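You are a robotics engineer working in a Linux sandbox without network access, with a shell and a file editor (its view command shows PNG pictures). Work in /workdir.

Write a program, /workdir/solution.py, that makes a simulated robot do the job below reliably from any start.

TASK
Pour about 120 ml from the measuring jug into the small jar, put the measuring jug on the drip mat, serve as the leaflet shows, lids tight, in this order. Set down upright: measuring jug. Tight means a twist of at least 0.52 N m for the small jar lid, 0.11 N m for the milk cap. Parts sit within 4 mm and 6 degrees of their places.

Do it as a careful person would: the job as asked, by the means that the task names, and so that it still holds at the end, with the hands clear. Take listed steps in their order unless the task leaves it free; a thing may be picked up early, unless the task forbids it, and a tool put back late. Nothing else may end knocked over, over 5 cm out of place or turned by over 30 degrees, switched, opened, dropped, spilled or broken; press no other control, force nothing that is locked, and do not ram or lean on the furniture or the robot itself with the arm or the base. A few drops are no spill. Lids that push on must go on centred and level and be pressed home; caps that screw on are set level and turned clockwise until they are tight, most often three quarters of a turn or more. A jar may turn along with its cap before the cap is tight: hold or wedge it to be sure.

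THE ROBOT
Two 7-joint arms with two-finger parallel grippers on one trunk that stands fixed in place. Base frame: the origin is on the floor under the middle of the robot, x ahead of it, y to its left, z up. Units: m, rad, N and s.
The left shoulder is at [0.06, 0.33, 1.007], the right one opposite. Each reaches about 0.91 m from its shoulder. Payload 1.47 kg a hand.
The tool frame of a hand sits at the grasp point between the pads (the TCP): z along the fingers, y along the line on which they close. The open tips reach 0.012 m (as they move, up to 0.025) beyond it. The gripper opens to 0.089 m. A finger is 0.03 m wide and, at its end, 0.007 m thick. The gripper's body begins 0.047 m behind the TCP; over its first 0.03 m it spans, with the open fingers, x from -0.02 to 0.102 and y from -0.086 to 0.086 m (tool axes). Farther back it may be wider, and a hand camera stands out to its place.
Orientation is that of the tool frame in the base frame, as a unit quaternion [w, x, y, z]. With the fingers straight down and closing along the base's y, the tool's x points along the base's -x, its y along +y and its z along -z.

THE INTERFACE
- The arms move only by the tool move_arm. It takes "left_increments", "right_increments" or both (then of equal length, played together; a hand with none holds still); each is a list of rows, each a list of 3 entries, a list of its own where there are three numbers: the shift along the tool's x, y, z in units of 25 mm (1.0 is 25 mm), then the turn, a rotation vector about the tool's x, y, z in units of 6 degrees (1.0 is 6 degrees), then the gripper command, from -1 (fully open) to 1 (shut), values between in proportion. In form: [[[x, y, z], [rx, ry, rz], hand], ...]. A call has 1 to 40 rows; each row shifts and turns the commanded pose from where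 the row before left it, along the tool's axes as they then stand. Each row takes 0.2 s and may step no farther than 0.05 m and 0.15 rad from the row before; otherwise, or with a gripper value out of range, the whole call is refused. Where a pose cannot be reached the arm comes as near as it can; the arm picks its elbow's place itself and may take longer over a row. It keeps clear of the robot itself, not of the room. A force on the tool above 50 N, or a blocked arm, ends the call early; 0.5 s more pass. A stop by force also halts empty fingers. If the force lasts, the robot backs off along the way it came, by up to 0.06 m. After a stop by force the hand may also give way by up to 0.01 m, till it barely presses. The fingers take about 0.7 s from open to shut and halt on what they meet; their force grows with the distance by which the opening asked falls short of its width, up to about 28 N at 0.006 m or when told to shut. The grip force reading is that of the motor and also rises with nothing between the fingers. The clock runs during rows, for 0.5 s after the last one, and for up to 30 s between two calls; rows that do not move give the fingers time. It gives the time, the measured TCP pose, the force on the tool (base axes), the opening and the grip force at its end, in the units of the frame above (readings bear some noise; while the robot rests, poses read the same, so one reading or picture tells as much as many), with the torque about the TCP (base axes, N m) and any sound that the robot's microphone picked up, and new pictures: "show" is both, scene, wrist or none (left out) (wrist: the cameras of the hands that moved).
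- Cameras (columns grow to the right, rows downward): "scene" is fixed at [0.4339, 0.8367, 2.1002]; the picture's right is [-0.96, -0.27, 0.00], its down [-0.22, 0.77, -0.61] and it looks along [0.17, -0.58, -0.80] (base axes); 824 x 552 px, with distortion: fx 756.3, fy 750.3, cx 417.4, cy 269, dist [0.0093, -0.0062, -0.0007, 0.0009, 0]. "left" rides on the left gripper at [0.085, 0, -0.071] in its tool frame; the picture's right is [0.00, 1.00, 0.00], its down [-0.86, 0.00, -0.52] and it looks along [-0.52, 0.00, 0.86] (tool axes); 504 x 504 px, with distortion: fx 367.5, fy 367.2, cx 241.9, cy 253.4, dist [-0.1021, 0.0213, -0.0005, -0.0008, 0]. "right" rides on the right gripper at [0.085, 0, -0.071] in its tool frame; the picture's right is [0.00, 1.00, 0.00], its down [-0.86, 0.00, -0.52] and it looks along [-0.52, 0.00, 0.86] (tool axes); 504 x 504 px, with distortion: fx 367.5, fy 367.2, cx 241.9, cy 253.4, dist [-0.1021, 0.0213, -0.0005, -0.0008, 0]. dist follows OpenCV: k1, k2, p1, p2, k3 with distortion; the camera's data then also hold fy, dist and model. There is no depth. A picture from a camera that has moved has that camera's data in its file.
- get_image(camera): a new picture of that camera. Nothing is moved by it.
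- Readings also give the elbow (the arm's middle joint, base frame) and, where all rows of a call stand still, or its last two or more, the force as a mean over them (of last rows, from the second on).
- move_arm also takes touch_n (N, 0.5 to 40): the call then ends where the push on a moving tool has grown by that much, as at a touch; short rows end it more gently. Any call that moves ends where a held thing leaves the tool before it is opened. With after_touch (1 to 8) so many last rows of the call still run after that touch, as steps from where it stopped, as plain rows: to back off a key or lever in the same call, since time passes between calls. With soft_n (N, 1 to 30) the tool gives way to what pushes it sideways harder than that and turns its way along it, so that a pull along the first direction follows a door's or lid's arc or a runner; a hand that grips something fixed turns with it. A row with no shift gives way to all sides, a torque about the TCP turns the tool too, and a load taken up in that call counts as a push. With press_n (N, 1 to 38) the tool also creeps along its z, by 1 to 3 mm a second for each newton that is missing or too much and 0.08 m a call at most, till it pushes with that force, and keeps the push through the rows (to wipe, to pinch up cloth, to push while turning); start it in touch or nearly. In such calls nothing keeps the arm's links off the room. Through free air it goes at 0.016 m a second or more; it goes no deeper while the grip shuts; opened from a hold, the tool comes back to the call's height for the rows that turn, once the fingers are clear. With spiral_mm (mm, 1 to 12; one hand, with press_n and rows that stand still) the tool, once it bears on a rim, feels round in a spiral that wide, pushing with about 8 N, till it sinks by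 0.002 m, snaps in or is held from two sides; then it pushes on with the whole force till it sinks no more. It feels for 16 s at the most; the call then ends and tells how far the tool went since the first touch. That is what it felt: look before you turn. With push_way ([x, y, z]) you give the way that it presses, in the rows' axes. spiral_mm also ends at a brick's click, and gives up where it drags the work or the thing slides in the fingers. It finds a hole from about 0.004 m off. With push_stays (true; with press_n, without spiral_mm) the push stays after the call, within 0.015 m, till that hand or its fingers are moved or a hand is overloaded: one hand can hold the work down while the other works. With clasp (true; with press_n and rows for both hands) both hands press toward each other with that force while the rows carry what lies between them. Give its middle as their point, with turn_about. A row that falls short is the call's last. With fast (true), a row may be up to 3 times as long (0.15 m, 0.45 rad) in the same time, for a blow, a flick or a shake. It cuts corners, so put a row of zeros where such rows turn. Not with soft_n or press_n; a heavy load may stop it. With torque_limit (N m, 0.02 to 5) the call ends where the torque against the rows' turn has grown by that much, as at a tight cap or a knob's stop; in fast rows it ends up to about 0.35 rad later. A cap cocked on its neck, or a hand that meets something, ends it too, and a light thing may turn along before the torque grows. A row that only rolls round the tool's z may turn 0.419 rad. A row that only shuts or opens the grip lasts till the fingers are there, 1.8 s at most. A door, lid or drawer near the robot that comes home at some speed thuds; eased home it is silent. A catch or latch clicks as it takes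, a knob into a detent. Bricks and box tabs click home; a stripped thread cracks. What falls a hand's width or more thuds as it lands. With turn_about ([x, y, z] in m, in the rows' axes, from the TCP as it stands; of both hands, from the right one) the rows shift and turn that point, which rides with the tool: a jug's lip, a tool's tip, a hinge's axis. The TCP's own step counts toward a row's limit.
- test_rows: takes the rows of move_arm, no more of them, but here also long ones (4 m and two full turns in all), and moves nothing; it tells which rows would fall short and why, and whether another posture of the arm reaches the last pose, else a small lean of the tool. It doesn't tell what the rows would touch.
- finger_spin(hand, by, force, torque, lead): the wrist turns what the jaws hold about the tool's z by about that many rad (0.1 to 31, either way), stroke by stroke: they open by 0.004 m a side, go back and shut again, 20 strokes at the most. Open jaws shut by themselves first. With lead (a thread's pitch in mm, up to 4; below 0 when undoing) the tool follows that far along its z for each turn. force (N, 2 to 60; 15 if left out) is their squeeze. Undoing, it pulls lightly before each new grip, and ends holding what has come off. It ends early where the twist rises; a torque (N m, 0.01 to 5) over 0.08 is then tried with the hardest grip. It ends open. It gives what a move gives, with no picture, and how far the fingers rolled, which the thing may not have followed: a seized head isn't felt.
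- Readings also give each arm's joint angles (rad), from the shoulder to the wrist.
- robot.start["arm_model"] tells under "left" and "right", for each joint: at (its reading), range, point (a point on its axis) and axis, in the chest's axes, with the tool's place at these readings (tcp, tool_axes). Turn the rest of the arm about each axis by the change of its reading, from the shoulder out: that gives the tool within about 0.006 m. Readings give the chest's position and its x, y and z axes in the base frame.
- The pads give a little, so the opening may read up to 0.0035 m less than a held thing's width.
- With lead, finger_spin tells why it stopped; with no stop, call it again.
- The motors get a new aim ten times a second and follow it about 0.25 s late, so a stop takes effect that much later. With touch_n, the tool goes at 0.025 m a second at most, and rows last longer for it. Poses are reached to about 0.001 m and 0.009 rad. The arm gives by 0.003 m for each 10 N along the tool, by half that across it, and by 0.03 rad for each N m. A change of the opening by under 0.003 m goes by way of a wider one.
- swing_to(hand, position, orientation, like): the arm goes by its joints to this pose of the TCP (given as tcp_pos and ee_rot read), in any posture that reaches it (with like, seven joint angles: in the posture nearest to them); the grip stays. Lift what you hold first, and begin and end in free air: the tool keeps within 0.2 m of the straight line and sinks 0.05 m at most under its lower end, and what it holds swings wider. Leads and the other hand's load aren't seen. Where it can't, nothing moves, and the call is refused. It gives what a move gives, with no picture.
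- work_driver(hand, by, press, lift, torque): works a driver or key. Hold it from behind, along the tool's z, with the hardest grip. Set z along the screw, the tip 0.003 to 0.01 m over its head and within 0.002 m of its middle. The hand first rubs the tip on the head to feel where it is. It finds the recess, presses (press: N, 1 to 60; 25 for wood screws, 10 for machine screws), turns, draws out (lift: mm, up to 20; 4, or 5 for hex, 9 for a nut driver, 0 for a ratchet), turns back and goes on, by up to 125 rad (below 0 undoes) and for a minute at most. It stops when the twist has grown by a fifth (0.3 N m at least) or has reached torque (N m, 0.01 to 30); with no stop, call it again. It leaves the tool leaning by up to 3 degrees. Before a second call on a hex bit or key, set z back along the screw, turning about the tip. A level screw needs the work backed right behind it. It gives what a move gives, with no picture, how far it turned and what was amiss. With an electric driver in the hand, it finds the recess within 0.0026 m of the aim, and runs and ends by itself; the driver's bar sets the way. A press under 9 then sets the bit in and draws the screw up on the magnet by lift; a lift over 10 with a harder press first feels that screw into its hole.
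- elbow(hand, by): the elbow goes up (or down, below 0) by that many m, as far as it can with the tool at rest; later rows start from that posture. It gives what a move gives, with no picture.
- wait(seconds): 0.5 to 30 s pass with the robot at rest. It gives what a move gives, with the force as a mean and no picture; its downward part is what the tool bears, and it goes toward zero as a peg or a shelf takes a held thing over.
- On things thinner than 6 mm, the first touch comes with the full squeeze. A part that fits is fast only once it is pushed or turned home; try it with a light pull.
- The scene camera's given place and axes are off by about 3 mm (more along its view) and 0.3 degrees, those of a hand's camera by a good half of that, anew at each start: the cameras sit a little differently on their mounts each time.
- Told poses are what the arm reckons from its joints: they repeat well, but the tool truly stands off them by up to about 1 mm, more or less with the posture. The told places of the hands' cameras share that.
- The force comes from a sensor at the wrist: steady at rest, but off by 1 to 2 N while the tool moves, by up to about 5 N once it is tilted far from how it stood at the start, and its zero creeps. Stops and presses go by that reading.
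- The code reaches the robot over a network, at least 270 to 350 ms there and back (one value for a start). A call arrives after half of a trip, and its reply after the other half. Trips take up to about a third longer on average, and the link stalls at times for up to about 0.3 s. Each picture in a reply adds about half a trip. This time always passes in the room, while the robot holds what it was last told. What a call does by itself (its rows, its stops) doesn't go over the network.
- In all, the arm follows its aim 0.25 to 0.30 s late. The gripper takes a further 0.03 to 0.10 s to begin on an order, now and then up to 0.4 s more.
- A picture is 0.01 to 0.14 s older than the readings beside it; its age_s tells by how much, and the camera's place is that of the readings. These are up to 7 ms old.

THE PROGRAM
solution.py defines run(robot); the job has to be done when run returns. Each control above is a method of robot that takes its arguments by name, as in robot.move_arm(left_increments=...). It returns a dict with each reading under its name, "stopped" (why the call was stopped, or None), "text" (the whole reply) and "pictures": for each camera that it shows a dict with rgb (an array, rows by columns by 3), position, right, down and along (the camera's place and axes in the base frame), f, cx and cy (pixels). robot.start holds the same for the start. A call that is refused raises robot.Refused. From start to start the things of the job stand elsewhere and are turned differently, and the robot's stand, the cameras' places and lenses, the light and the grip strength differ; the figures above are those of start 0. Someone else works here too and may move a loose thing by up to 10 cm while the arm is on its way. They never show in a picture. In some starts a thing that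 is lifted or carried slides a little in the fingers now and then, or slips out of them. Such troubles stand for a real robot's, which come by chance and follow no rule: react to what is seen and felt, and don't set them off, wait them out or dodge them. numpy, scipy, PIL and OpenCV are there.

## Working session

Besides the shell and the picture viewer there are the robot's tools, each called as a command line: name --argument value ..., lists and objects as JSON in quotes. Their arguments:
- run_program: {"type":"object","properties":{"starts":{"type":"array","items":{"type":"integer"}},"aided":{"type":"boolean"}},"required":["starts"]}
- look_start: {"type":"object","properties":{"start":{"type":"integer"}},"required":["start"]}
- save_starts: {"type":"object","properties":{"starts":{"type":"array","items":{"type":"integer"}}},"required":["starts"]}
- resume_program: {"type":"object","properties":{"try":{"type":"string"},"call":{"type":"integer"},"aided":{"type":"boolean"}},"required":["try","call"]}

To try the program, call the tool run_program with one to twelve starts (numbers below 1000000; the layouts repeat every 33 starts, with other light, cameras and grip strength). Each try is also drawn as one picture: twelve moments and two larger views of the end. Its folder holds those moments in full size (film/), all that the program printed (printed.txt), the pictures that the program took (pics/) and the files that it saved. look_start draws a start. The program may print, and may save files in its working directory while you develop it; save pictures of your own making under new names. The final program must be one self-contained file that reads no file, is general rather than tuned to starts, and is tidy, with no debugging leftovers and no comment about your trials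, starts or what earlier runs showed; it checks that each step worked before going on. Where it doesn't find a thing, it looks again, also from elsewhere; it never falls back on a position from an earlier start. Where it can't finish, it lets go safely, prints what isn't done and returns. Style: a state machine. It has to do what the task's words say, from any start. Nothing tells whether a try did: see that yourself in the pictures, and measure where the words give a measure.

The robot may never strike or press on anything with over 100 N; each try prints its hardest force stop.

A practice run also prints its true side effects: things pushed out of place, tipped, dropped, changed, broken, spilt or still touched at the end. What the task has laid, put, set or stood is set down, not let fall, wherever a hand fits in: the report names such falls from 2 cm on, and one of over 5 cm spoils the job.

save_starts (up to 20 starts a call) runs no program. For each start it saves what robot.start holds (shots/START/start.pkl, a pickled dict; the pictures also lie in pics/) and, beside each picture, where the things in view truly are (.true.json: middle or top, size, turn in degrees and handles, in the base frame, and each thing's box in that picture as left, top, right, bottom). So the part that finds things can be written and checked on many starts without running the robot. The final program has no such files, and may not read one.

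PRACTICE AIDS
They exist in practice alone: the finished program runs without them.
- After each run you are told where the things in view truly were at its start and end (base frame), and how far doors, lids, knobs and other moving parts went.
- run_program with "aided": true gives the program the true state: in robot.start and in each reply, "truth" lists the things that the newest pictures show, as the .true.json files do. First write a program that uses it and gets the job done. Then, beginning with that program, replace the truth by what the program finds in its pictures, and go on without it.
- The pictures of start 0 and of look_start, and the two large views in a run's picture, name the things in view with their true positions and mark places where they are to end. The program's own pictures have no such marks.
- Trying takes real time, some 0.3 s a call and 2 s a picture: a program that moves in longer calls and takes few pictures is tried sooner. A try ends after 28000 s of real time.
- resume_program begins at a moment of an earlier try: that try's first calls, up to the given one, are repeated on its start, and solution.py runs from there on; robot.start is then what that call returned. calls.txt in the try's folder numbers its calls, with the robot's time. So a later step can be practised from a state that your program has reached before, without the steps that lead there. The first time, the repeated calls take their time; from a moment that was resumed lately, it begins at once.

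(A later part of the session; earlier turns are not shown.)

```bash
cd /workdir && ls && wc -l src/*.py dev/*.py
```

```text
dev
pics
runs
shots
solution.py
src
start0
tmp
   12 src/00_head.py
  141 src/10_geometry.py
  142 src/20_model.py
  251 src/30_motion.py
  175 src/35_things.py
  260 src/45_skills.py
  137 src/50_job.py
   56 dev/base0.py
  114 dev/exp.py
   90 dev/exp2.py
   10 dev/exp3.py
   21 dev/kin0.py
   14 dev/log.py
   25 dev/mock.py
   18 dev/mont.py
   16 dev/off.py
   21 dev/pic.py
   11 dev/res.py
   11 dev/room0.py
   16 dev/teyes.py
    9 dev/tpose.py
 1550 total
```

```bash
cd /workdir && cat src/00_head.py src/10_geometry.py src/20_model.py
```

```text
"""Pours a coffee order into the small jar and serves it on the board as the leaflet shows.

The file is built up in layers: geometry, the arms' model, motion, vision, and the state machine of the job.
Lengths are in metres, poses are 4 x 4 matrices in the base frame, and joint angles are in radians;
all other angles are in degrees.
"""
import itertools

import cv2
import numpy as np
from scipy.spatial.transform import Rotation


# ----------------------------------------------------------------------------------------------- geometry

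X, Y, Z = np.eye(3)
COUNTER = 0.900


def norm(v):
    return np.linalg.norm(v, axis=-1)


def unit(v):
    return v / np.maximum(norm(v), 1e-12)[..., None]


def wrap(angle):
    return (angle + 180) % 360 - 180


def direction(heading):
    a = np.radians(heading)
    return np.stack([np.cos(a), np.sin(a), np.zeros_like(a)], -1)


def heading_of(v):
    return np.degrees(np.arctan2(v[..., 1], v[..., 0]))


def lean_of(pose):
    """Angle between a pose's z and the vertical."""
    return np.degrees(np.arccos(np.clip(pose[..., 2, 2], -1, 1)))


def spin(rotation_vector):
    return Rotation.from_rotvec(rotation_vector).as_matrix()


def frame(position=(0, 0, 0), yaw=0.0):
    pose = np.eye(4)
    c, s = np.cos(np.radians(yaw)), np.sin(np.radians(yaw))
    pose[:2, :2] = [[c, -s], [s, c]]
    pose[:3, 3] = position
    return pose


def inverse(pose):
    return np.linalg.inv(pose)


def origin(pose):
    return pose[..., :3, 3].copy()


def yaw_of(pose):
    return heading_of(pose[..., :3, 0])


def apply(pose, points):
    """Points of a frame (or of a stack of frames) in that frame's parent."""
    points = np.asarray(points, float)
    offset = pose[..., :3, 3] if points.ndim == 1 else pose[..., None, :3, 3]
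    return points @ np.swapaxes(pose[..., :3, :3], -1, -2) + offset


def shifted(pose, by):
    moved = pose.copy()
    moved[..., :3, 3] += by
    return moved


def turned(pose, axis, angle, about=None):
    about = origin(pose) if about is None else about
    turn = np.eye(4)
    turn[:3, :3] = spin(unit(np.asarray(axis, float)) * np.radians(angle))
    turn[:3, 3] = about - turn[:3, :3] @ about
    return turn @ pose


def tool_pose(position, heading, pitch):
    """The fingers point along heading, pitch below the level. Beyond 90 the camera is underneath."""
    c, s = np.cos(np.radians(pitch)), np.sin(np.radians(pitch))
    pose = frame(position, heading)
    pose[:3, :3] = pose[:3, :3] @ [[s, 0, c], [0, -1, 0], [c, 0, -s]]
    return pose


def backed(pose, distance):
    return shifted(pose, -distance * pose[..., :3, 2])


def turn_between(a, b):
    """Rotation vector, in a's axes, that takes pose a to pose b."""
    return Rotation.from_matrix(np.swapaxes(a[..., :3, :3], -1, -2) @ b[..., :3, :3]).as_rotvec()


def blend(a, b, share):
    pose = shifted(a, share * (origin(b) - origin(a)))
    pose[..., :3, :3] = a[..., :3, :3] @ spin(share * turn_between(a, b))
    return pose


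def steps_between(a, b, step, turn):
    return int(np.ceil(max(np.max(norm(origin(b) - origin(a))) / step, np.max(norm(turn_between(a, b))) / turn, 1)))


def densify(strokes, step=0.02, turn=0.14):
    """Strokes (count, key poses, 4, 4) with poses filled in between their key poses."""
    poses = [strokes[:, 0]]
    for k in range(1, strokes.shape[1]):
        a, b = strokes[:, k - 1], strokes[:, k]
        count = steps_between(a, b, step, turn)
        poses += [blend(a, b, (i + 1) / count) for i in range(count)]
    return np.stack(poses, 1)


def block(centre, half_x, half_y, low, high, yaw=0.0, rounding=0.0):
    """An obstacle: an upright box whose upright edges may be rounded."""
    return (centre[0], centre[1], half_x, half_y, low, high, yaw, rounding)


def post(centre, radius, low, high):
    return block(centre, radius, radius, low, high, 0.0, radius)


def distance_to(blocks, points, horizon=0.12):
    """Distance from each point to the nearest block, up to the horizon."""
    x, y, z = np.ascontiguousarray(points.reshape(-1, 3).T)
    nearest = np.full(len(x), horizon)
    for cx, cy, half_x, half_y, low, high, yaw, rounding in blocks:
        c, s = np.cos(np.radians(yaw)), np.sin(np.radians(yaw))
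        near = np.flatnonzero((z < high + horizon)
                              & (abs(x - cx) < abs(c) * half_x + abs(s) * half_y + horizon)
                              & (abs(y - cy) < abs(s) * half_x + abs(c) * half_y + horizon))
        dx, dy = x[near] - cx, y[near] - cy
        a, b = abs(c * dx + s * dy) - half_x + rounding, abs(c * dy - s * dx) - half_y + rounding
        flat = np.hypot(np.maximum(a, 0), np.maximum(b, 0)) + np.minimum(np.maximum(a, b), 0) - rounding
        up = np.maximum(z[near] - high, low - z[near])
        gap = np.hypot(np.maximum(flat, 0), np.maximum(up, 0)) + np.minimum(np.maximum(flat, up), 0)
        nearest[near] = np.minimum(nearest[near], gap)
    return nearest.reshape(points.shape[:-1])


# ----------------------------------------------------------------------------------------- the arms' model

OPEN = 0.089
LINK_OFFSETS = np.array([[0, 0, 0], [0, 0, 0], [0, 0, 0.293], [0.0525, 0, 0], [-0.0775, 0, 0.3425], [0, 0, 0],
                         [-0.076, 0, 0.097], [0, 0, 0.150]])
TOOL = 7
ELBOW_STRAIGHT = 0.40
# Capsules round the left arm (the right one is its mirror image): link, one end, other end, radius.
ARM_CAPSULES = [
    (0, (0, 0, -0.11), (0, 0, 0), 0.055), (1, (0, -0.085, 0), (0, -0.08, 0.11), 0.05),
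    (2, (0, 0, -0.18), (0, 0, -0.06), 0.05), (3, (0, -0.005, 0), (0, 0.085, 0), 0.05),
    (3, (-0.06, 0.07, 0.06), (-0.0775, 0, 0.11), 0.047), (4, (0, 0, -0.19), (0, 0, -0.14), 0.046),
    (4, (0, 0.04, -0.1), (0, 0.07, -0.06), 0.035), (4, (0, 0.07, -0.03), (0, 0.06, 0), 0.04),
    (5, (0, 0.025, 0), (0, -0.012, 0), 0.044), (5, (-0.038, 0, 0), (-0.038, 0, 0), 0.04),
    (5, (-0.076, 0, 0), (-0.076, 0, 0.075), 0.043)]
PALM_BALLS = [(0, 0, -0.14, 0.04), (0, 0, -0.11, 0.038), (0, -0.025, -0.072, 0.027), (0, 0.025, -0.072, 0.027),
              (0.09, 0, -0.083, 0.02), (0.06, 0, -0.11, 0.012), (-0.055, 0, -0.115, 0.018), (-0.055, 0, -0.09, 0.018),
              (0, 0.05, -0.135, 0.012), (0, -0.05, -0.135, 0.012)]
# Balls round one finger: across it, out from its pad, back from its tip, radius.
FINGER_BALLS = [(x, 0.004, back, 0.0045) for x in (-0.011, 0, 0.011) for back in (0.0045, 0.015)] + [
    (-0.009, 0.007, 0.028, 0.0075), (0.009, 0.007, 0.028, 0.0075), (-0.006, 0.018, 0.042, 0.012),
    (0.006, 0.018, 0.042, 0.012), (0, 0.03, 0.058, 0.012)]
ARM_MARGIN, PALM_MARGIN, FINGER_MARGIN, BODY_MARGIN = 0.008, 0.004, 0.0005, 0.012


def tip_reach(width):
    """How far the finger tips stand beyond the TCP at an opening."""
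    return np.sqrt(0.055 ** 2 - (width / 2 - 0.009) ** 2) - 0.030


def hand_balls(widths):
    """Balls (x, y, z, radius, softness) round the gripper at each of some openings, in the tool frame."""
    balls = [(x, y, z, r + PALM_MARGIN, 0.008) for x, y, z, r in PALM_BALLS]
    for width, side in itertools.product(widths, (-1, 1)):
        balls += [(x, side * (width / 2 + out), tip_reach(width) - back, r + FINGER_MARGIN, 0.003)
                  for x, out, back, r in FINGER_BALLS]
    return np.array(balls)


def joint_turns(angles, about_y):
    c, s = np.cos(angles), np.sin(angles)
    i, j, fixed = (2, 0, 1) if about_y else (0, 1, 2)
    turns = np.zeros(np.shape(angles) + (3, 3))
    turns[..., i, i], turns[..., i, j], turns[..., j, i], turns[..., j, j] = c, -s, s, c
    turns[..., fixed, fixed] = 1
    return turns


class ArmModel:
    """Kinematics and outline of one arm; all methods work on stacks of postures or poses."""

    def __init__(self, description, chest):
        self.shoulder = np.array(description["point"][0]) + chest
        self.side = np.sign(self.shoulder[1])
        self.low, self.high = np.array(description["range"]).T
        self.sense = np.where(np.arange(7) % 2, 1, -self.side)
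        links, balls = [], []
        for link, a, b, radius in ARM_CAPSULES:
            for x, y, z in np.linspace(a, b, 1 + int(np.ceil(norm(np.subtract(a, b)) / radius))):
                links.append(link)
                balls.append((x, y * self.side, z, radius + ARM_MARGIN, 0.015))
        self.links, self.balls = np.array(links), np.array(balls)

    def frames(self, postures):
        """Poses of the seven links and of the tool."""
        postures = np.asarray(postures)
        frames = np.zeros(postures.shape[:-1] + (8, 4, 4))
        axes, position = np.eye(3), self.shoulder
        for i, offset in enumerate(LINK_OFFSETS):
            position = position + axes @ offset
            axes = axes * [-1, -1, 1] if i == TOOL else axes @ joint_turns(postures[..., i] * self.sense[i], i % 2)
            frames[..., i, :3, :3], frames[..., i, :3, 3] = axes, position
        frames[..., 3, 3] = 1
        return frames

    def tool(self, postures):
        return self.frames(postures)[..., TOOL, :, :]

    def centres(self, postures, hand):
        """Centres of the arm's balls, followed by those of the hand's."""
        frames = self.frames(postures)
        parts = [apply(frames[..., link, :, :], self.balls[self.links == link, :3]) for link in np.unique(self.links)]
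        return np.concatenate(parts + [apply(frames[..., TOOL, :, :], hand[:, :3])], -2)

    def solve(self, poses):
        """The postures that reach each pose, sampled by their last joint, and the number of the pose of each."""
        last = np.arange(-2.94, 2.95, 0.06)
        owner, last = np.repeat(np.arange(len(poses)), len(last)), np.tile(last, len(poses))
        sixth = (poses[owner, :3, :3] * [-1, -1, 1]) @ joint_turns(-last, False)
        reach = origin(poses)[owner] - sixth @ (LINK_OFFSETS[6] + LINK_OFFSETS[7]) - self.shoulder
        upper, fore = LINK_OFFSETS[2] + LINK_OFFSETS[3], LINK_OFFSETS[4]
        cosine = (norm(reach) ** 2 - upper @ upper - fore @ fore) / (2 * norm(upper) * norm(fore))
        elbow = ELBOW_STRAIGHT + np.arccos(np.clip(cosine, -1, 1))
        bent, line, hinge = unit(upper + joint_turns(elbow, True) @ fore), unit(reach), sixth[:, :, 1]
        along = np.sum(hinge * line, 1)
        across = hinge - along[:, None] * line
        swivel = -along / np.tan(elbow - np.arctan2(bent[:, 0], bent[:, 2])) / np.maximum(norm(across), 1e-9)
        keep = (abs(cosine) < 1) & (abs(swivel) < 1)
        owner, last, sixth, elbow, bent, line, across, swivel = (
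            v[keep] for v in (owner, last, sixth, elbow, bent, line, unit(across), swivel[:, None]))
        postures = []
        for elbow_side, shoulder_side in itertools.product((1, -1), repeat=2):
            out = swivel * across + elbow_side * np.sqrt(1 - swivel ** 2) * np.cross(line, across)
            third = np.stack([out, np.cross(line, out), line], 2) @ np.stack([np.cross(Y, bent), Y + 0 * bent, bent], 1)
            wrist = np.swapaxes(third @ joint_turns(elbow, True), 1, 2) @ sixth
            signed = shoulder_side * third
            postures.append(self.sense * np.stack([
                np.arctan2(signed[:, 1, 2], signed[:, 0, 2]), shoulder_side * np.arccos(np.clip(third[:, 2, 2], -1, 1)),
                np.arctan2(signed[:, 2, 1], -signed[:, 2, 0]), elbow, np.arctan2(-wrist[:, 0, 1], wrist[:, 1, 1]),
                np.arctan2(-wrist[:, 2, 0], wrist[:, 2, 2]), last], 1))
        postures, owner = np.concatenate(postures), np.tile(owner, 4)
        keep = np.isfinite(self.strain(postures))
        return postures[keep], owner[keep]

    def track(self, postures, paths):
        """The postures that the arm takes by itself along paths of poses; NaN where it falls short."""
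        trail = []
        for k in range(paths.shape[1]):
            before = postures
            for _ in range(3):
                frames = self.frames(postures)
                tool = frames[:, TOOL]
                axes = np.where((np.arange(7) % 2)[:, None], frames[:, :7, :3, 1], -self.side * frames[:, :7, :3, 2])
                rates = np.concatenate([np.cross(axes, origin(tool)[:, None] - origin(frames[:, :7])), axes], 2)
                twist = (tool[:, :3, :3] @ turn_between(tool, paths[:, k])[..., None])[..., 0]
                miss = np.concatenate([origin(paths[:, k]) - origin(tool), twist], 1)
                gram = np.swapaxes(rates, 1, 2) @ rates + 1e-6 * np.eye(6)
                postures = postures + np.clip((rates @ np.linalg.solve(gram, miss[..., None]))[..., 0], -0.5, 0.5)
            lost = (norm(miss) > 0.002) | (abs(postures - before).max(1) > 0.45)
            trail.append(np.where(lost[:, None], np.nan, postures))
        return np.stack(trail, 1)

    def strain(self, postures):
        """How awkward postures are; infinite at a joint's end or with the elbow straight."""
        room = np.minimum(postures - self.low, self.high - postures)
        bend = postures[..., 3] - ELBOW_STRAIGHT
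        cost = (np.exp(-room / 0.15).sum(-1) + 3 * np.exp(-bend / 0.2)
                + np.maximum(abs(postures[..., 0] - 0.3) - 1.2, 0) + np.maximum(abs(postures[..., 2]) - 1.3, 0)
                + 0.3 * np.maximum(abs(postures[..., 4]) - 1.6, 0) + 0.5 * np.maximum(0.3 - postures[..., 5], 0))
        return np.where((room.min(-1) > 0.08) & (bend > 0.17), cost, np.inf)
```

```bash
cd /workdir && cat src/30_motion.py src/35_things.py
```

```text
# ------------------------------------------------------------------------------------------------- motion

class Setback(Exception):
    """A step did not work out; the state machine looks again and has another go."""


class Failure(Exception):
    """The job cannot be finished."""


class Plan:
    """One of several offered strokes, with the postures at its two ends and its cost."""

    def __init__(self, index, stroke, first, last, cost):
        self.index, self.stroke, self.first, self.last, self.cost = index, stroke, first, last, cost


class Arm:
    """Plans and makes the moves of one arm so that it stays clear of the room and of the other arm.

    held is the thing in the hand, hold its pose in the tool frame, and grasp the way it was taken.
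    """

    def __init__(self, robot, name, readings):
        self.robot, self.name, self.readings = robot, name, readings
        self.model = ArmModel(robot.start["arm_model"][name], robot.start["chest position"][2] * Z)
        self.other = None
        self.opening = OPEN
        self.held = self.hold = self.grasp = None
        self.random = np.random.default_rng(0)

    def reading(self, what):
        return np.array(self.readings[f"{self.name}_{what}"], float)

    @property
    def posture(self):
        return self.reading("joint angles")

    @property
    def width(self):
        return float(self.reading("width"))

    @property
    def pose(self):
        pose = frame(self.reading("tcp_pos"))
        pose[:3, :3] = Rotation.from_quat(np.roll(self.reading("ee_rot"), -1)).as_matrix()
        return pose

    def hand(self):
        """Balls round the gripper as it is now and round what it holds."""
        balls = hand_balls([self.width])
        return np.concatenate([balls, self.held.balls(self.hold)]) if self.held else balls

    def outline(self, posture=None, hand=None):
        """Centres and radii of all balls round this arm."""
        hand = self.hand() if hand is None else hand
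        centres = self.model.centres(self.posture if posture is None else posture, hand)
        return centres, np.concatenate([self.model.balls, hand])[:, 3]

    # Planning

    def gaps(self, postures, hand, blocks, other=None):
        """Free distance of every ball in each posture from the room, the other arm and the arm itself."""
        centres, radii = self.outline(postures, hand)
        gaps = distance_to(blocks, centres) - radii
        far_centres, far_radii = self.other.outline() if other is None else other
        squared = (centres ** 2).sum(-1)[..., None] + (far_centres ** 2).sum(-1) - 2 * centres @ far_centres.T
        gaps = np.minimum(gaps, (np.sqrt(abs(squared)) - far_radii).min(-1) - radii - BODY_MARGIN)
        links = np.concatenate([self.model.links, np.full(len(hand), TOOL)])
        for outer, inner in ((links >= 5, links <= 2), (links == TOOL, (links == 3) | (links == 4))):
            outer = outer & (radii > 0.012)
            apart = norm(centres[..., outer, None, :] - centres[..., None, inner, :]) - radii[inner]
            gaps[..., outer] = np.minimum(gaps[..., outer], apart.min(-1) - radii[outer] + ARM_MARGIN)
        return gaps

    @staticmethod
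    def crowding(gaps, balls):
        """Cost of being near to things; infinite on contact."""
        cost = np.sqrt(np.exp(-2 * np.maximum(gaps, 0) / balls[:, 4]).sum(-1))
        return np.where(gaps.min(-1) > 0, 3 * cost, np.inf)

    def effort(self, postures, hand, blocks, other=None):
        balls = np.concatenate([self.model.balls, hand])
        return self.model.strain(postures) + self.crowding(self.gaps(postures, hand, blocks, other), balls)

    def rate(self, strokes, hand, blocks, costs=0.0, other=None, near=None, breadth=60):
        """Plans for those of the strokes (lists of key poses) that the arm can make, the best first."""
        strokes = np.array(strokes)
        if not len(strokes):
            return []
        near = self.posture if near is None else near
        paths = densify(strokes)
        costs = np.zeros(len(strokes)) + costs
        first_guess = costs + self.crowding(distance_to(blocks, apply(paths, hand[:, :3])) - hand[:, 3], hand).max(1)
        free = np.flatnonzero(np.isfinite(first_guess))
        postures, owner = self.model.solve(strokes[free, -1])
        owner = free[owner]
        score = first_guess[owner] + self.model.strain(postures) + 0.15 * norm(postures - near)
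        postures, owner = self.shortlist(postures, owner, score, breadth, 30)
        score = costs[owner] + self.effort(postures, hand, blocks, other) + 0.15 * norm(postures - near)
        postures, owner = self.shortlist(postures, owner, score, breadth, 4)
        if not len(owner):
            return []
        trails = self.model.track(postures, paths[owner, ::-1])[:, ::-1]
        whole = np.isfinite(self.model.strain(trails)).all(1)
        trails, owner = trails[whole], owner[whole]
        score = costs[owner] + self.effort(trails, hand, blocks, other).max(1) + 0.15 * norm(trails[:, 0] - near)
        plans = {}
        for i in np.argsort(score):
            if np.isfinite(score[i]) and owner[i] not in plans:
                plans[owner[i]] = Plan(owner[i], strokes[owner[i]], trails[i, 0], trails[i, -1], score[i])
        return list(plans.values())

    @staticmethod
    def shortlist(postures, owner, score, owners, each):
        """The best few clearly different postures of each of the best owners."""
        order = np.argsort(score)
        order = order[np.isfinite(score[order])]
        cells = np.column_stack([owner[order], np.round(postures[order][:, [0, 2, 4]] / 0.45)])
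        order = order[np.sort(np.unique(cells, axis=0, return_index=True)[1])]
        best = list(dict.fromkeys(owner[order]))[:owners]
        keep = np.array([i for number in best for i in order[owner[order] == number][:each]], int)
        return postures[keep], owner[keep]

    def swing_costs(self, starts, ends, blocks, floor, upright):
        """Cost of straight joint moves; infinite where one is not clear or tips the load too far."""
        hand = self.hand()
        span = abs(ends - starts).max(-1)
        shares = np.linspace(0, 1, int(np.clip(span.max() / 0.04, 12, 60)))[None, :, None]
        postures = starts[:, None] * (1 - shares) + ends[:, None] * shares
        tools = self.model.tool(postures)
        places = origin(tools)
        straying = norm(places - places[:, :1] * (1 - shares) - places[:, -1:] * shares).max(1)
        sinking = np.minimum(places[:, 0, 2], places[:, -1, 2]) - places[..., 2].min(1)
        good = (straying < 0.15) & (sinking < 0.035)
        if upright:
            axis, limit = upright
            good &= (tools[..., 2, :3] @ axis).min(1) > np.cos(np.radians(limit))
        costs = np.full(len(span), np.inf)
        balls = np.concatenate([self.model.balls, hand])
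        crowding = self.crowding((self.gaps(postures[good], hand, blocks) - floor) / 2, balls)
        costs[good] = 1 + span[good] + 2 * crowding.mean(1) + crowding.max(1)
        return costs

    def route(self, goal, blocks, upright=None):
        """Postures to swing through to the goal, or None. upright: an axis of the tool, and how far it may lean."""
        start, hand = self.posture, self.hand()
        ends = np.array([start, goal])
        floor = np.minimum(self.gaps(ends, hand, blocks).min(0) - 0.001, 0)
        direct = self.swing_costs(ends[:1], ends[1:], blocks, floor, upright)[0]
        if direct < self.swing_costs(ends, ends, blocks, floor, None).max() + abs(goal - start).max() + 0.7:
            return [goal]
        for count in (24, 70):
            stops = self.stopovers(start, goal, count, upright is None)
            stops = stops[np.isfinite(self.effort(stops, hand, blocks))]
            if not len(stops):
                continue
            out = self.swing_costs(start + 0 * stops, stops, blocks, floor, upright)
            home = self.swing_costs(stops, goal + 0 * stops, blocks, floor, upright)
            if np.isfinite(min(direct, (out + home).min())):
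                return [goal] if direct < (out + home).min() else [stops[np.argmin(out + home)], goal]
            pairs = np.array([(i, j) for i in np.argsort(out)[:12] for j in np.argsort(home)[:12]
                              if np.isfinite(out[i] + home[j])], int).reshape(-1, 2)
            if len(pairs):
                i, j = pairs.T
                total = out[i] + self.swing_costs(stops[i], stops[j], blocks, floor, upright) + home[j]
                if np.isfinite(total.min()):
                    return [*stops[pairs[np.argmin(total)]], goal]
        return None

    def stopovers(self, start, goal, count, may_tip):
        """Postures that hold the tool somewhere above the way between two postures."""
        a, b = self.model.tool(np.array([start, goal]))
        shares = np.clip(self.random.uniform(-0.15, 1.15, count), 0, 1)
        between = start + shares[:, None] * (goal - start)
        poses = np.array([blend(a, b, share) for share in shares])
        swung = self.model.tool(between)
        for i, pose in enumerate(poses):
            turn = swung[i, :3, :3] @ pose[:3, :3].T
            if not may_tip:
                turn = spin(Z * np.arctan2(turn[1, 0] - turn[0, 1], turn[0, 0] + turn[1, 1]))
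            pose[:3, :3] = turn @ pose[:3, :3]
        poses = shifted(poses, self.random.uniform([-0.12, -0.08, 0.02], [0.06, 0.08, 0.22], (count, 3)))
        postures, owner = self.model.solve(poses)
        return self.shortlist(postures, owner, norm(postures - between[owner]), count, 1)[0]

    # Moving

    def call(self, control, **arguments):
        reply = getattr(self.robot, control)(**arguments)
        self.readings.update(reply)
        return reply

    def travel(self, goal, blocks, upright=None):
        """Swings to a posture; tells whether there was a way."""
        if abs(goal - self.posture).max() < 0.02:
            return True
        stops = self.route(goal, blocks, upright)
        for posture in stops or []:
            pose = self.model.tool(posture)
            quaternion = np.roll(Rotation.from_matrix(pose[:3, :3]).as_quat(), 1)
            try:
                reply = self.call("swing_to", hand=self.name, position=origin(pose).tolist(),
                                  orientation=quaternion.tolist(), like=posture.tolist())
            except self.robot.Refused:
                return False
            if reply["stopped"]:
                raise Setback(f"the {self.name} arm was stopped on its way: {reply['stopped']}")
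        return stops is not None

    def command(self):
        return float(np.clip(1 - 2 * self.opening / OPEN, -1, 1))

    def play(self, rows, **options):
        """Plays rows; returns the last reply."""
        for first in range(0, len(rows), 40):
            reply = self.call("move_arm", **{f"{self.name}_increments": rows[first:first + 40]}, **options)
            if reply["stopped"]:
                break
        return reply

    def rows_through(self, poses, step, turn):
        rows, at = [], self.pose
        for pose in poses:
            count = steps_between(at, pose, step, turn)
            shift, twist = (origin(pose) - origin(at)) / count, turn_between(at, pose) / count
            for i in range(count):
                axes = at[:3, :3] @ spin(twist * i)
                rows.append([(shift @ axes / 0.025).tolist(), (np.degrees(twist) / 6).tolist(), self.command()])
            at = pose
        return rows

    def probe(self, *poses, step=0.02, turn=0.12, **options):
        """Moves the tool in straight lines through poses; the move may be stopped on the way."""
        return self.play(self.rows_through(poses, step, turn), **options)

    def move(self, *poses, **options):
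        """A straight move that has to run to its end."""
        reply = self.probe(*poses, **options)
        if reply["stopped"]:
            raise Setback(f"the {self.name} hand was stopped: {reply['stopped']}")
        return reply

    def stay(self, rows=1, **options):
        return self.play([[[0, 0, 0], [0, 0, 0], self.command()]] * rows, **options)

    def grip(self, opening, **options):
        self.opening = opening
        return self.stay(**options)


# --------------------------------------------------------------------------------------------- the things

MM = 0.001
ALL_ROUND = tuple(range(0, 360, 15))


class Grasp:
    """A way to hold a thing: the tool's pose in the thing's frame, and the thing's width between the pads."""

    def __init__(self, tool, width, opening, cost):
        self.tool, self.width, self.opening, self.cost = tool, width, opening, cost


def grasps(point, width, beyond, pitches, best, headings=(0,), cost=0.0, slack=14):
    """Grasps of a point (mm) that lies beyond the TCP by so much; the nearer the best pitch, the better."""
    return [Grasp(backed(tool_pose(np.array(point) * MM, heading, pitch), beyond * MM), width * MM,
                  min((width + slack) * MM, OPEN), cost + abs(pitch - best) / 40)
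            for heading in headings for pitch in pitches]


def spaced(reach, step):
    """Even steps from -reach to reach."""
    return np.linspace(-reach, reach, 1 + int(np.ceil(2 * reach / step - 1e-9))) if reach > 0 else np.zeros(1)


def drum(radius, low, high):
    return post((0, 0), radius * MM, low * MM, high * MM)


def slab(left, right, half_width, low, high):
    return block(((left + right) / 2 * MM, 0), (right - left) / 2 * MM, half_width * MM, low * MM, high * MM)


class Thing:
    """A thing on the counter. Its frame sits in the middle of its foot, with z upward and x toward its handle."""

    def __init__(self, name, bulk, turns=(0,)):
        self.name, self.bulk, self.turns = name, bulk, turns
        self.height = max(part[5] for part in bulk)
        self.radius = max(part[3] for part in bulk)
        self.pose = None

    @property
    def middle(self):
        return apply(self.pose, Z * self.height / 2)

    @property
    def upright(self):
        return lean_of(self.pose) < 4

    def alike(self, poses):
        """All poses in which the thing is placed just as in one of these."""
        return [pose @ frame(yaw=turn) for pose in poses for turn in self.turns]

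    def blocks(self, pose=None):
        """The thing as obstacles."""
        pose = self.pose if pose is None else pose
        if lean_of(pose) < 4:
            return [block(apply(pose, (x, y, 0)), half_x, half_y, pose[2, 3] + low, pose[2, 3] + high, yaw_of(pose), r)
                    for x, y, half_x, half_y, low, high, _, r in self.bulk]
        level, blocks = frame(yaw=heading_of(pose[:3, 2])), []
        for x, _, half_x, half_y, low, high, _, _ in self.bulk:
            centre = apply(pose, (x, 0, (low + high) / 2))
            a, b, c = abs((level.T @ pose)[:3, :3]) @ (half_x, half_y, (high - low) / 2)
            blocks.append(block(centre, a, b, centre[2] - c, centre[2] + c, yaw_of(level)))
        return blocks

    def balls(self, pose):
        """Balls (x, y, z, radius, softness) that cover the thing."""
        balls = []
        for x, _, half_x, half_y, low, high, _, rounding in self.bulk:
            size = np.clip(half_y, 0.01, min(0.02, max(high - low, 0.01)))
            if rounding > size:
                plan = (rounding - size) * direction(np.arange(0, 360, 45))
            else:
                plan = np.outer(x + spaced(half_x - size, 2 * size), X)
            for point, z in itertools.product(plan, (low + high) / 2 + spaced((high - low - size) / 2, 1.5 * size)):
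                balls.append((*apply(pose, point + z * Z), 1.15 * size + 0.002, 0.008))
        return np.array(balls)


BOARD = Thing("serving board", [slab(-150, 150, 58, 0, 26)])
HOLDER = Thing("garnish holder", [slab(-220, 220, 32, 0, 8), slab(150, 218, 17, 0, 30), slab(51, 113, 10, 0, 18)])
MAT = Thing("drip mat", [slab(-55, 55, 55, 0, 7)])
JUG = Thing("measuring jug", [drum(38, 0, 55), drum(45, 55, 122), slab(-52, -40, 10, 105, 122),
                              slab(42, 75, 6, 33, 118)])
JAR = Thing("small jar", [drum(32, 0, 102), slab(32, 63, 6, 17, 81)])
CLOSED_JAR = Thing("closed jar", [drum(32, 0, 105), slab(32, 63, 6, 17, 81)])
LID = Thing("jar lid", [drum(32, 0, 14)], ALL_ROUND)
BOTTLE = Thing("milk bottle", [drum(20, 0, 56), drum(13, 56, 74)], ALL_ROUND)
CAP = Thing("milk cap", [drum(17, 0, 14)], ALL_ROUND)
VIAL = Thing("syrup vial", [drum(14, 0, 62)], ALL_ROUND)
CORK = Thing("cork", [drum(8, 0, 9), drum(12, 9, 21)], ALL_ROUND)
STRAW = Thing("straw", [drum(6, 0, 160)], ALL_ROUND)
STIRRER = Thing("stirrer", [drum(4, 0, 130), drum(7, 130, 150)], ALL_ROUND)
TAG = Thing("order tag", [slab(-25, 25, 2.5, 0, 46)])
COLLAR = Thing("pump collar", [drum(19, 0, 18)], ALL_ROUND)
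THINGS = [BOARD, HOLDER, MAT, JUG, CLOSED_JAR, JAR, LID, STRAW, STIRRER, TAG, COLLAR, VIAL, CAP, BOTTLE, CORK]

# Where the leaflet shows each part: in or on which thing, and its pose in that thing's frame.
PLACES = {thing: (base, frame(np.array(position) * MM, yaw)) for thing, base, position, yaw in [
    (JAR, BOARD, (-90, 0, 14), 180), (LID, JAR, (0, 0, 91), 0), (BOTTLE, BOARD, (4.7, 15.6, 12), 0),
    (CAP, BOTTLE, (0, 0, 63), 0), (VIAL, BOARD, (65.7, 20, 12), 0), (CORK, VIAL, (0, 0, 53), 0),
    (STRAW, BOARD, (122, 34, 4), 0), (STIRRER, BOARD, (122, -20, 4), 0), (TAG, BOARD, (40, -40.3, 12), 0)]}
# How much higher a closure rests before it is screwed or pressed home.
PROUD = {LID: 0.005, CAP: 0.005, CORK: 0.002}

STEEP = (90, 75, 105, 60, 120)
GRASPS = {
    JAR: grasps((0, 0, 95), 57, 13, (90, 75, 60), 90, ALL_ROUND),
    CLOSED_JAR: grasps((0, 0, 98), 64, 10, STEEP, 90, ALL_ROUND),
    LID: grasps((0, 0, 7), 64, 14.5, (90,), 90) + grasps((0, 0, 10), 64, 16, (80, 100, 70, 110), 90, cost=1),
    BOTTLE: grasps((0, 0, 44), 40, 10, STEEP + (45, 130), 85),
    CAP: grasps((0, 0, 7), 34, 19, (90,), 90) + grasps((0, 0, 10), 34, 21, (80, 100, 70, 110), 90, cost=1),
    VIAL: grasps((0, 0, 40), 28, 14, STEEP + (45, 130), 85),
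    CORK: grasps((0, 0, 15), 24, 20, STEEP, 90),
    STRAW: grasps((0, 0, 145), 12, 6, STEEP + (45, 135, 30), 80),
    STIRRER: grasps((0, 0, 140), 14, 8, STEEP + (45, 135, 30), 80),
    TAG: grasps((0, 0, 35), 5, 14, STEEP + (45, 135), 90, (0, 180))}
JAR_BY_HANDLE = (grasps((55, 0, 64), 11, 10, (15, 22, 30), 22, (180,), slack=30)
                 + grasps((55, 0, 64), 11, 10, (135, 145, 155), 150, slack=30))
JUG_BY_HANDLE = (grasps((69, 0, 80), 10, 10, (20, 35), 35, (180,), slack=24)
                 + grasps((68, 0, 95), 10, 10, (50, 65), 35, (180,), slack=24)
                 + grasps((67, 0, 103), 10, 8, (80, 95), 35, (180,), slack=24))
JUG_BY_BODY = grasps((0, 0, 68), 78, 8, (15, 25), 20, range(-45, 46, 15), cost=1.5)
TWISTS = {LID: grasps((0, 0, 7), 64, 5, (90,), 90) + grasps((0, 0, 7), 64, 6, (80, 70, 60), 90, cost=2),
          CAP: grasps((0, 0, 7), 34, 10, (90,), 90) + grasps((0, 0, 7), 34, 11, (80, 70, 60), 90, cost=2)}

# The fixed things round the board, as offsets from its middle: x from and to, y from and to, and the top's height.
FURNITURE = [
    (0.02, 0.45, -0.605, -0.30, 0.9, 1.012), (0.08, 0.45, -0.56, -0.335, 1.0, 1.18), (0.3, 0.5, -0.6, -0.3, 1.0, 1.26),
    (-0.02, 0.1, -0.525, -0.37, 1.115, 1.155), (0.0, 0.02, -0.375, -0.325, 0.94, 0.99),
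    (0.115, 0.38, 0.26, 0.48, 0.9, 1.1), (0.09, 0.40, 0.26, 0.48, 1.1, 1.40), (0.325, 0.5, -0.19, 0.19, 0.9, 1.2),
    (0.45, 1.0, -2.0, 2.0, 0.9, 2.0), (-0.07, 0.45, 0.55, 1.2, 0.9, 1.03), (0.15, 0.45, 0.5, 1.2, 0.9, 1.22),
    (-0.1, 0.45, -1.0, -0.6, 0.9, 0.94)]
COUNTER_EDGE = -0.295
TRUNK = [post((-0.105, 0), 0.04, 0.7, 2.0), block((0, 0), 0.2, 0.45, 0.6, 0.74)]


class Room:
    """What the arms have to keep clear of."""

    def __init__(self, centre):
        self.centre = np.array([centre[0], centre[1], COUNTER])
        self.counter = block(self.centre + (COUNTER_EDGE + 1) * X, 1, 2, 0, COUNTER)
        self.fixed = TRUNK + [block(self.centre + ((x0 + x1) / 2, (y0 + y1) / 2, 0), (x1 - x0) / 2, (y1 - y0) / 2,
                                    low, high) for x0, x1, y0, y1, low, high in FURNITURE]

    def clutter(self, *but):
        return self.fixed + [part for thing in THINGS if thing.pose is not None and thing not in but
                             for part in thing.blocks()]

    def blocks(self, *but):
        return [self.counter] + self.clutter(*but)

    def grid(self, step, margin):
        """Points all over the part of the counter where the work is done."""
        x, y = np.meshgrid(np.arange(COUNTER_EDGE + margin, 0.33, step), np.arange(-0.62, 0.55, step), indexing="ij")
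        return self.centre + np.stack([x, y, 0 * x], -1)

    def free_spots(self, clearance, near, within, *but):
        """Bare spots of the counter within reach of some points, well apart; roomy ones near a point come first."""
        spots = self.grid(0.01, 0.055).reshape(-1, 3)
        for point, reach in within:
            spots = spots[norm(spots[:, :2] - point[:2]) < reach]
        room = np.minimum(distance_to(self.clutter(*but), spots, 0.2) - clearance, 0.04)
        order = np.argsort(norm(spots - near) - 4 * room)
        spots = spots[order[room[order] > 0]]
        chosen = []
        while len(spots):
            chosen.append(spots[0])
            spots = spots[norm(spots - spots[0]) > 0.045]
        return chosen
```

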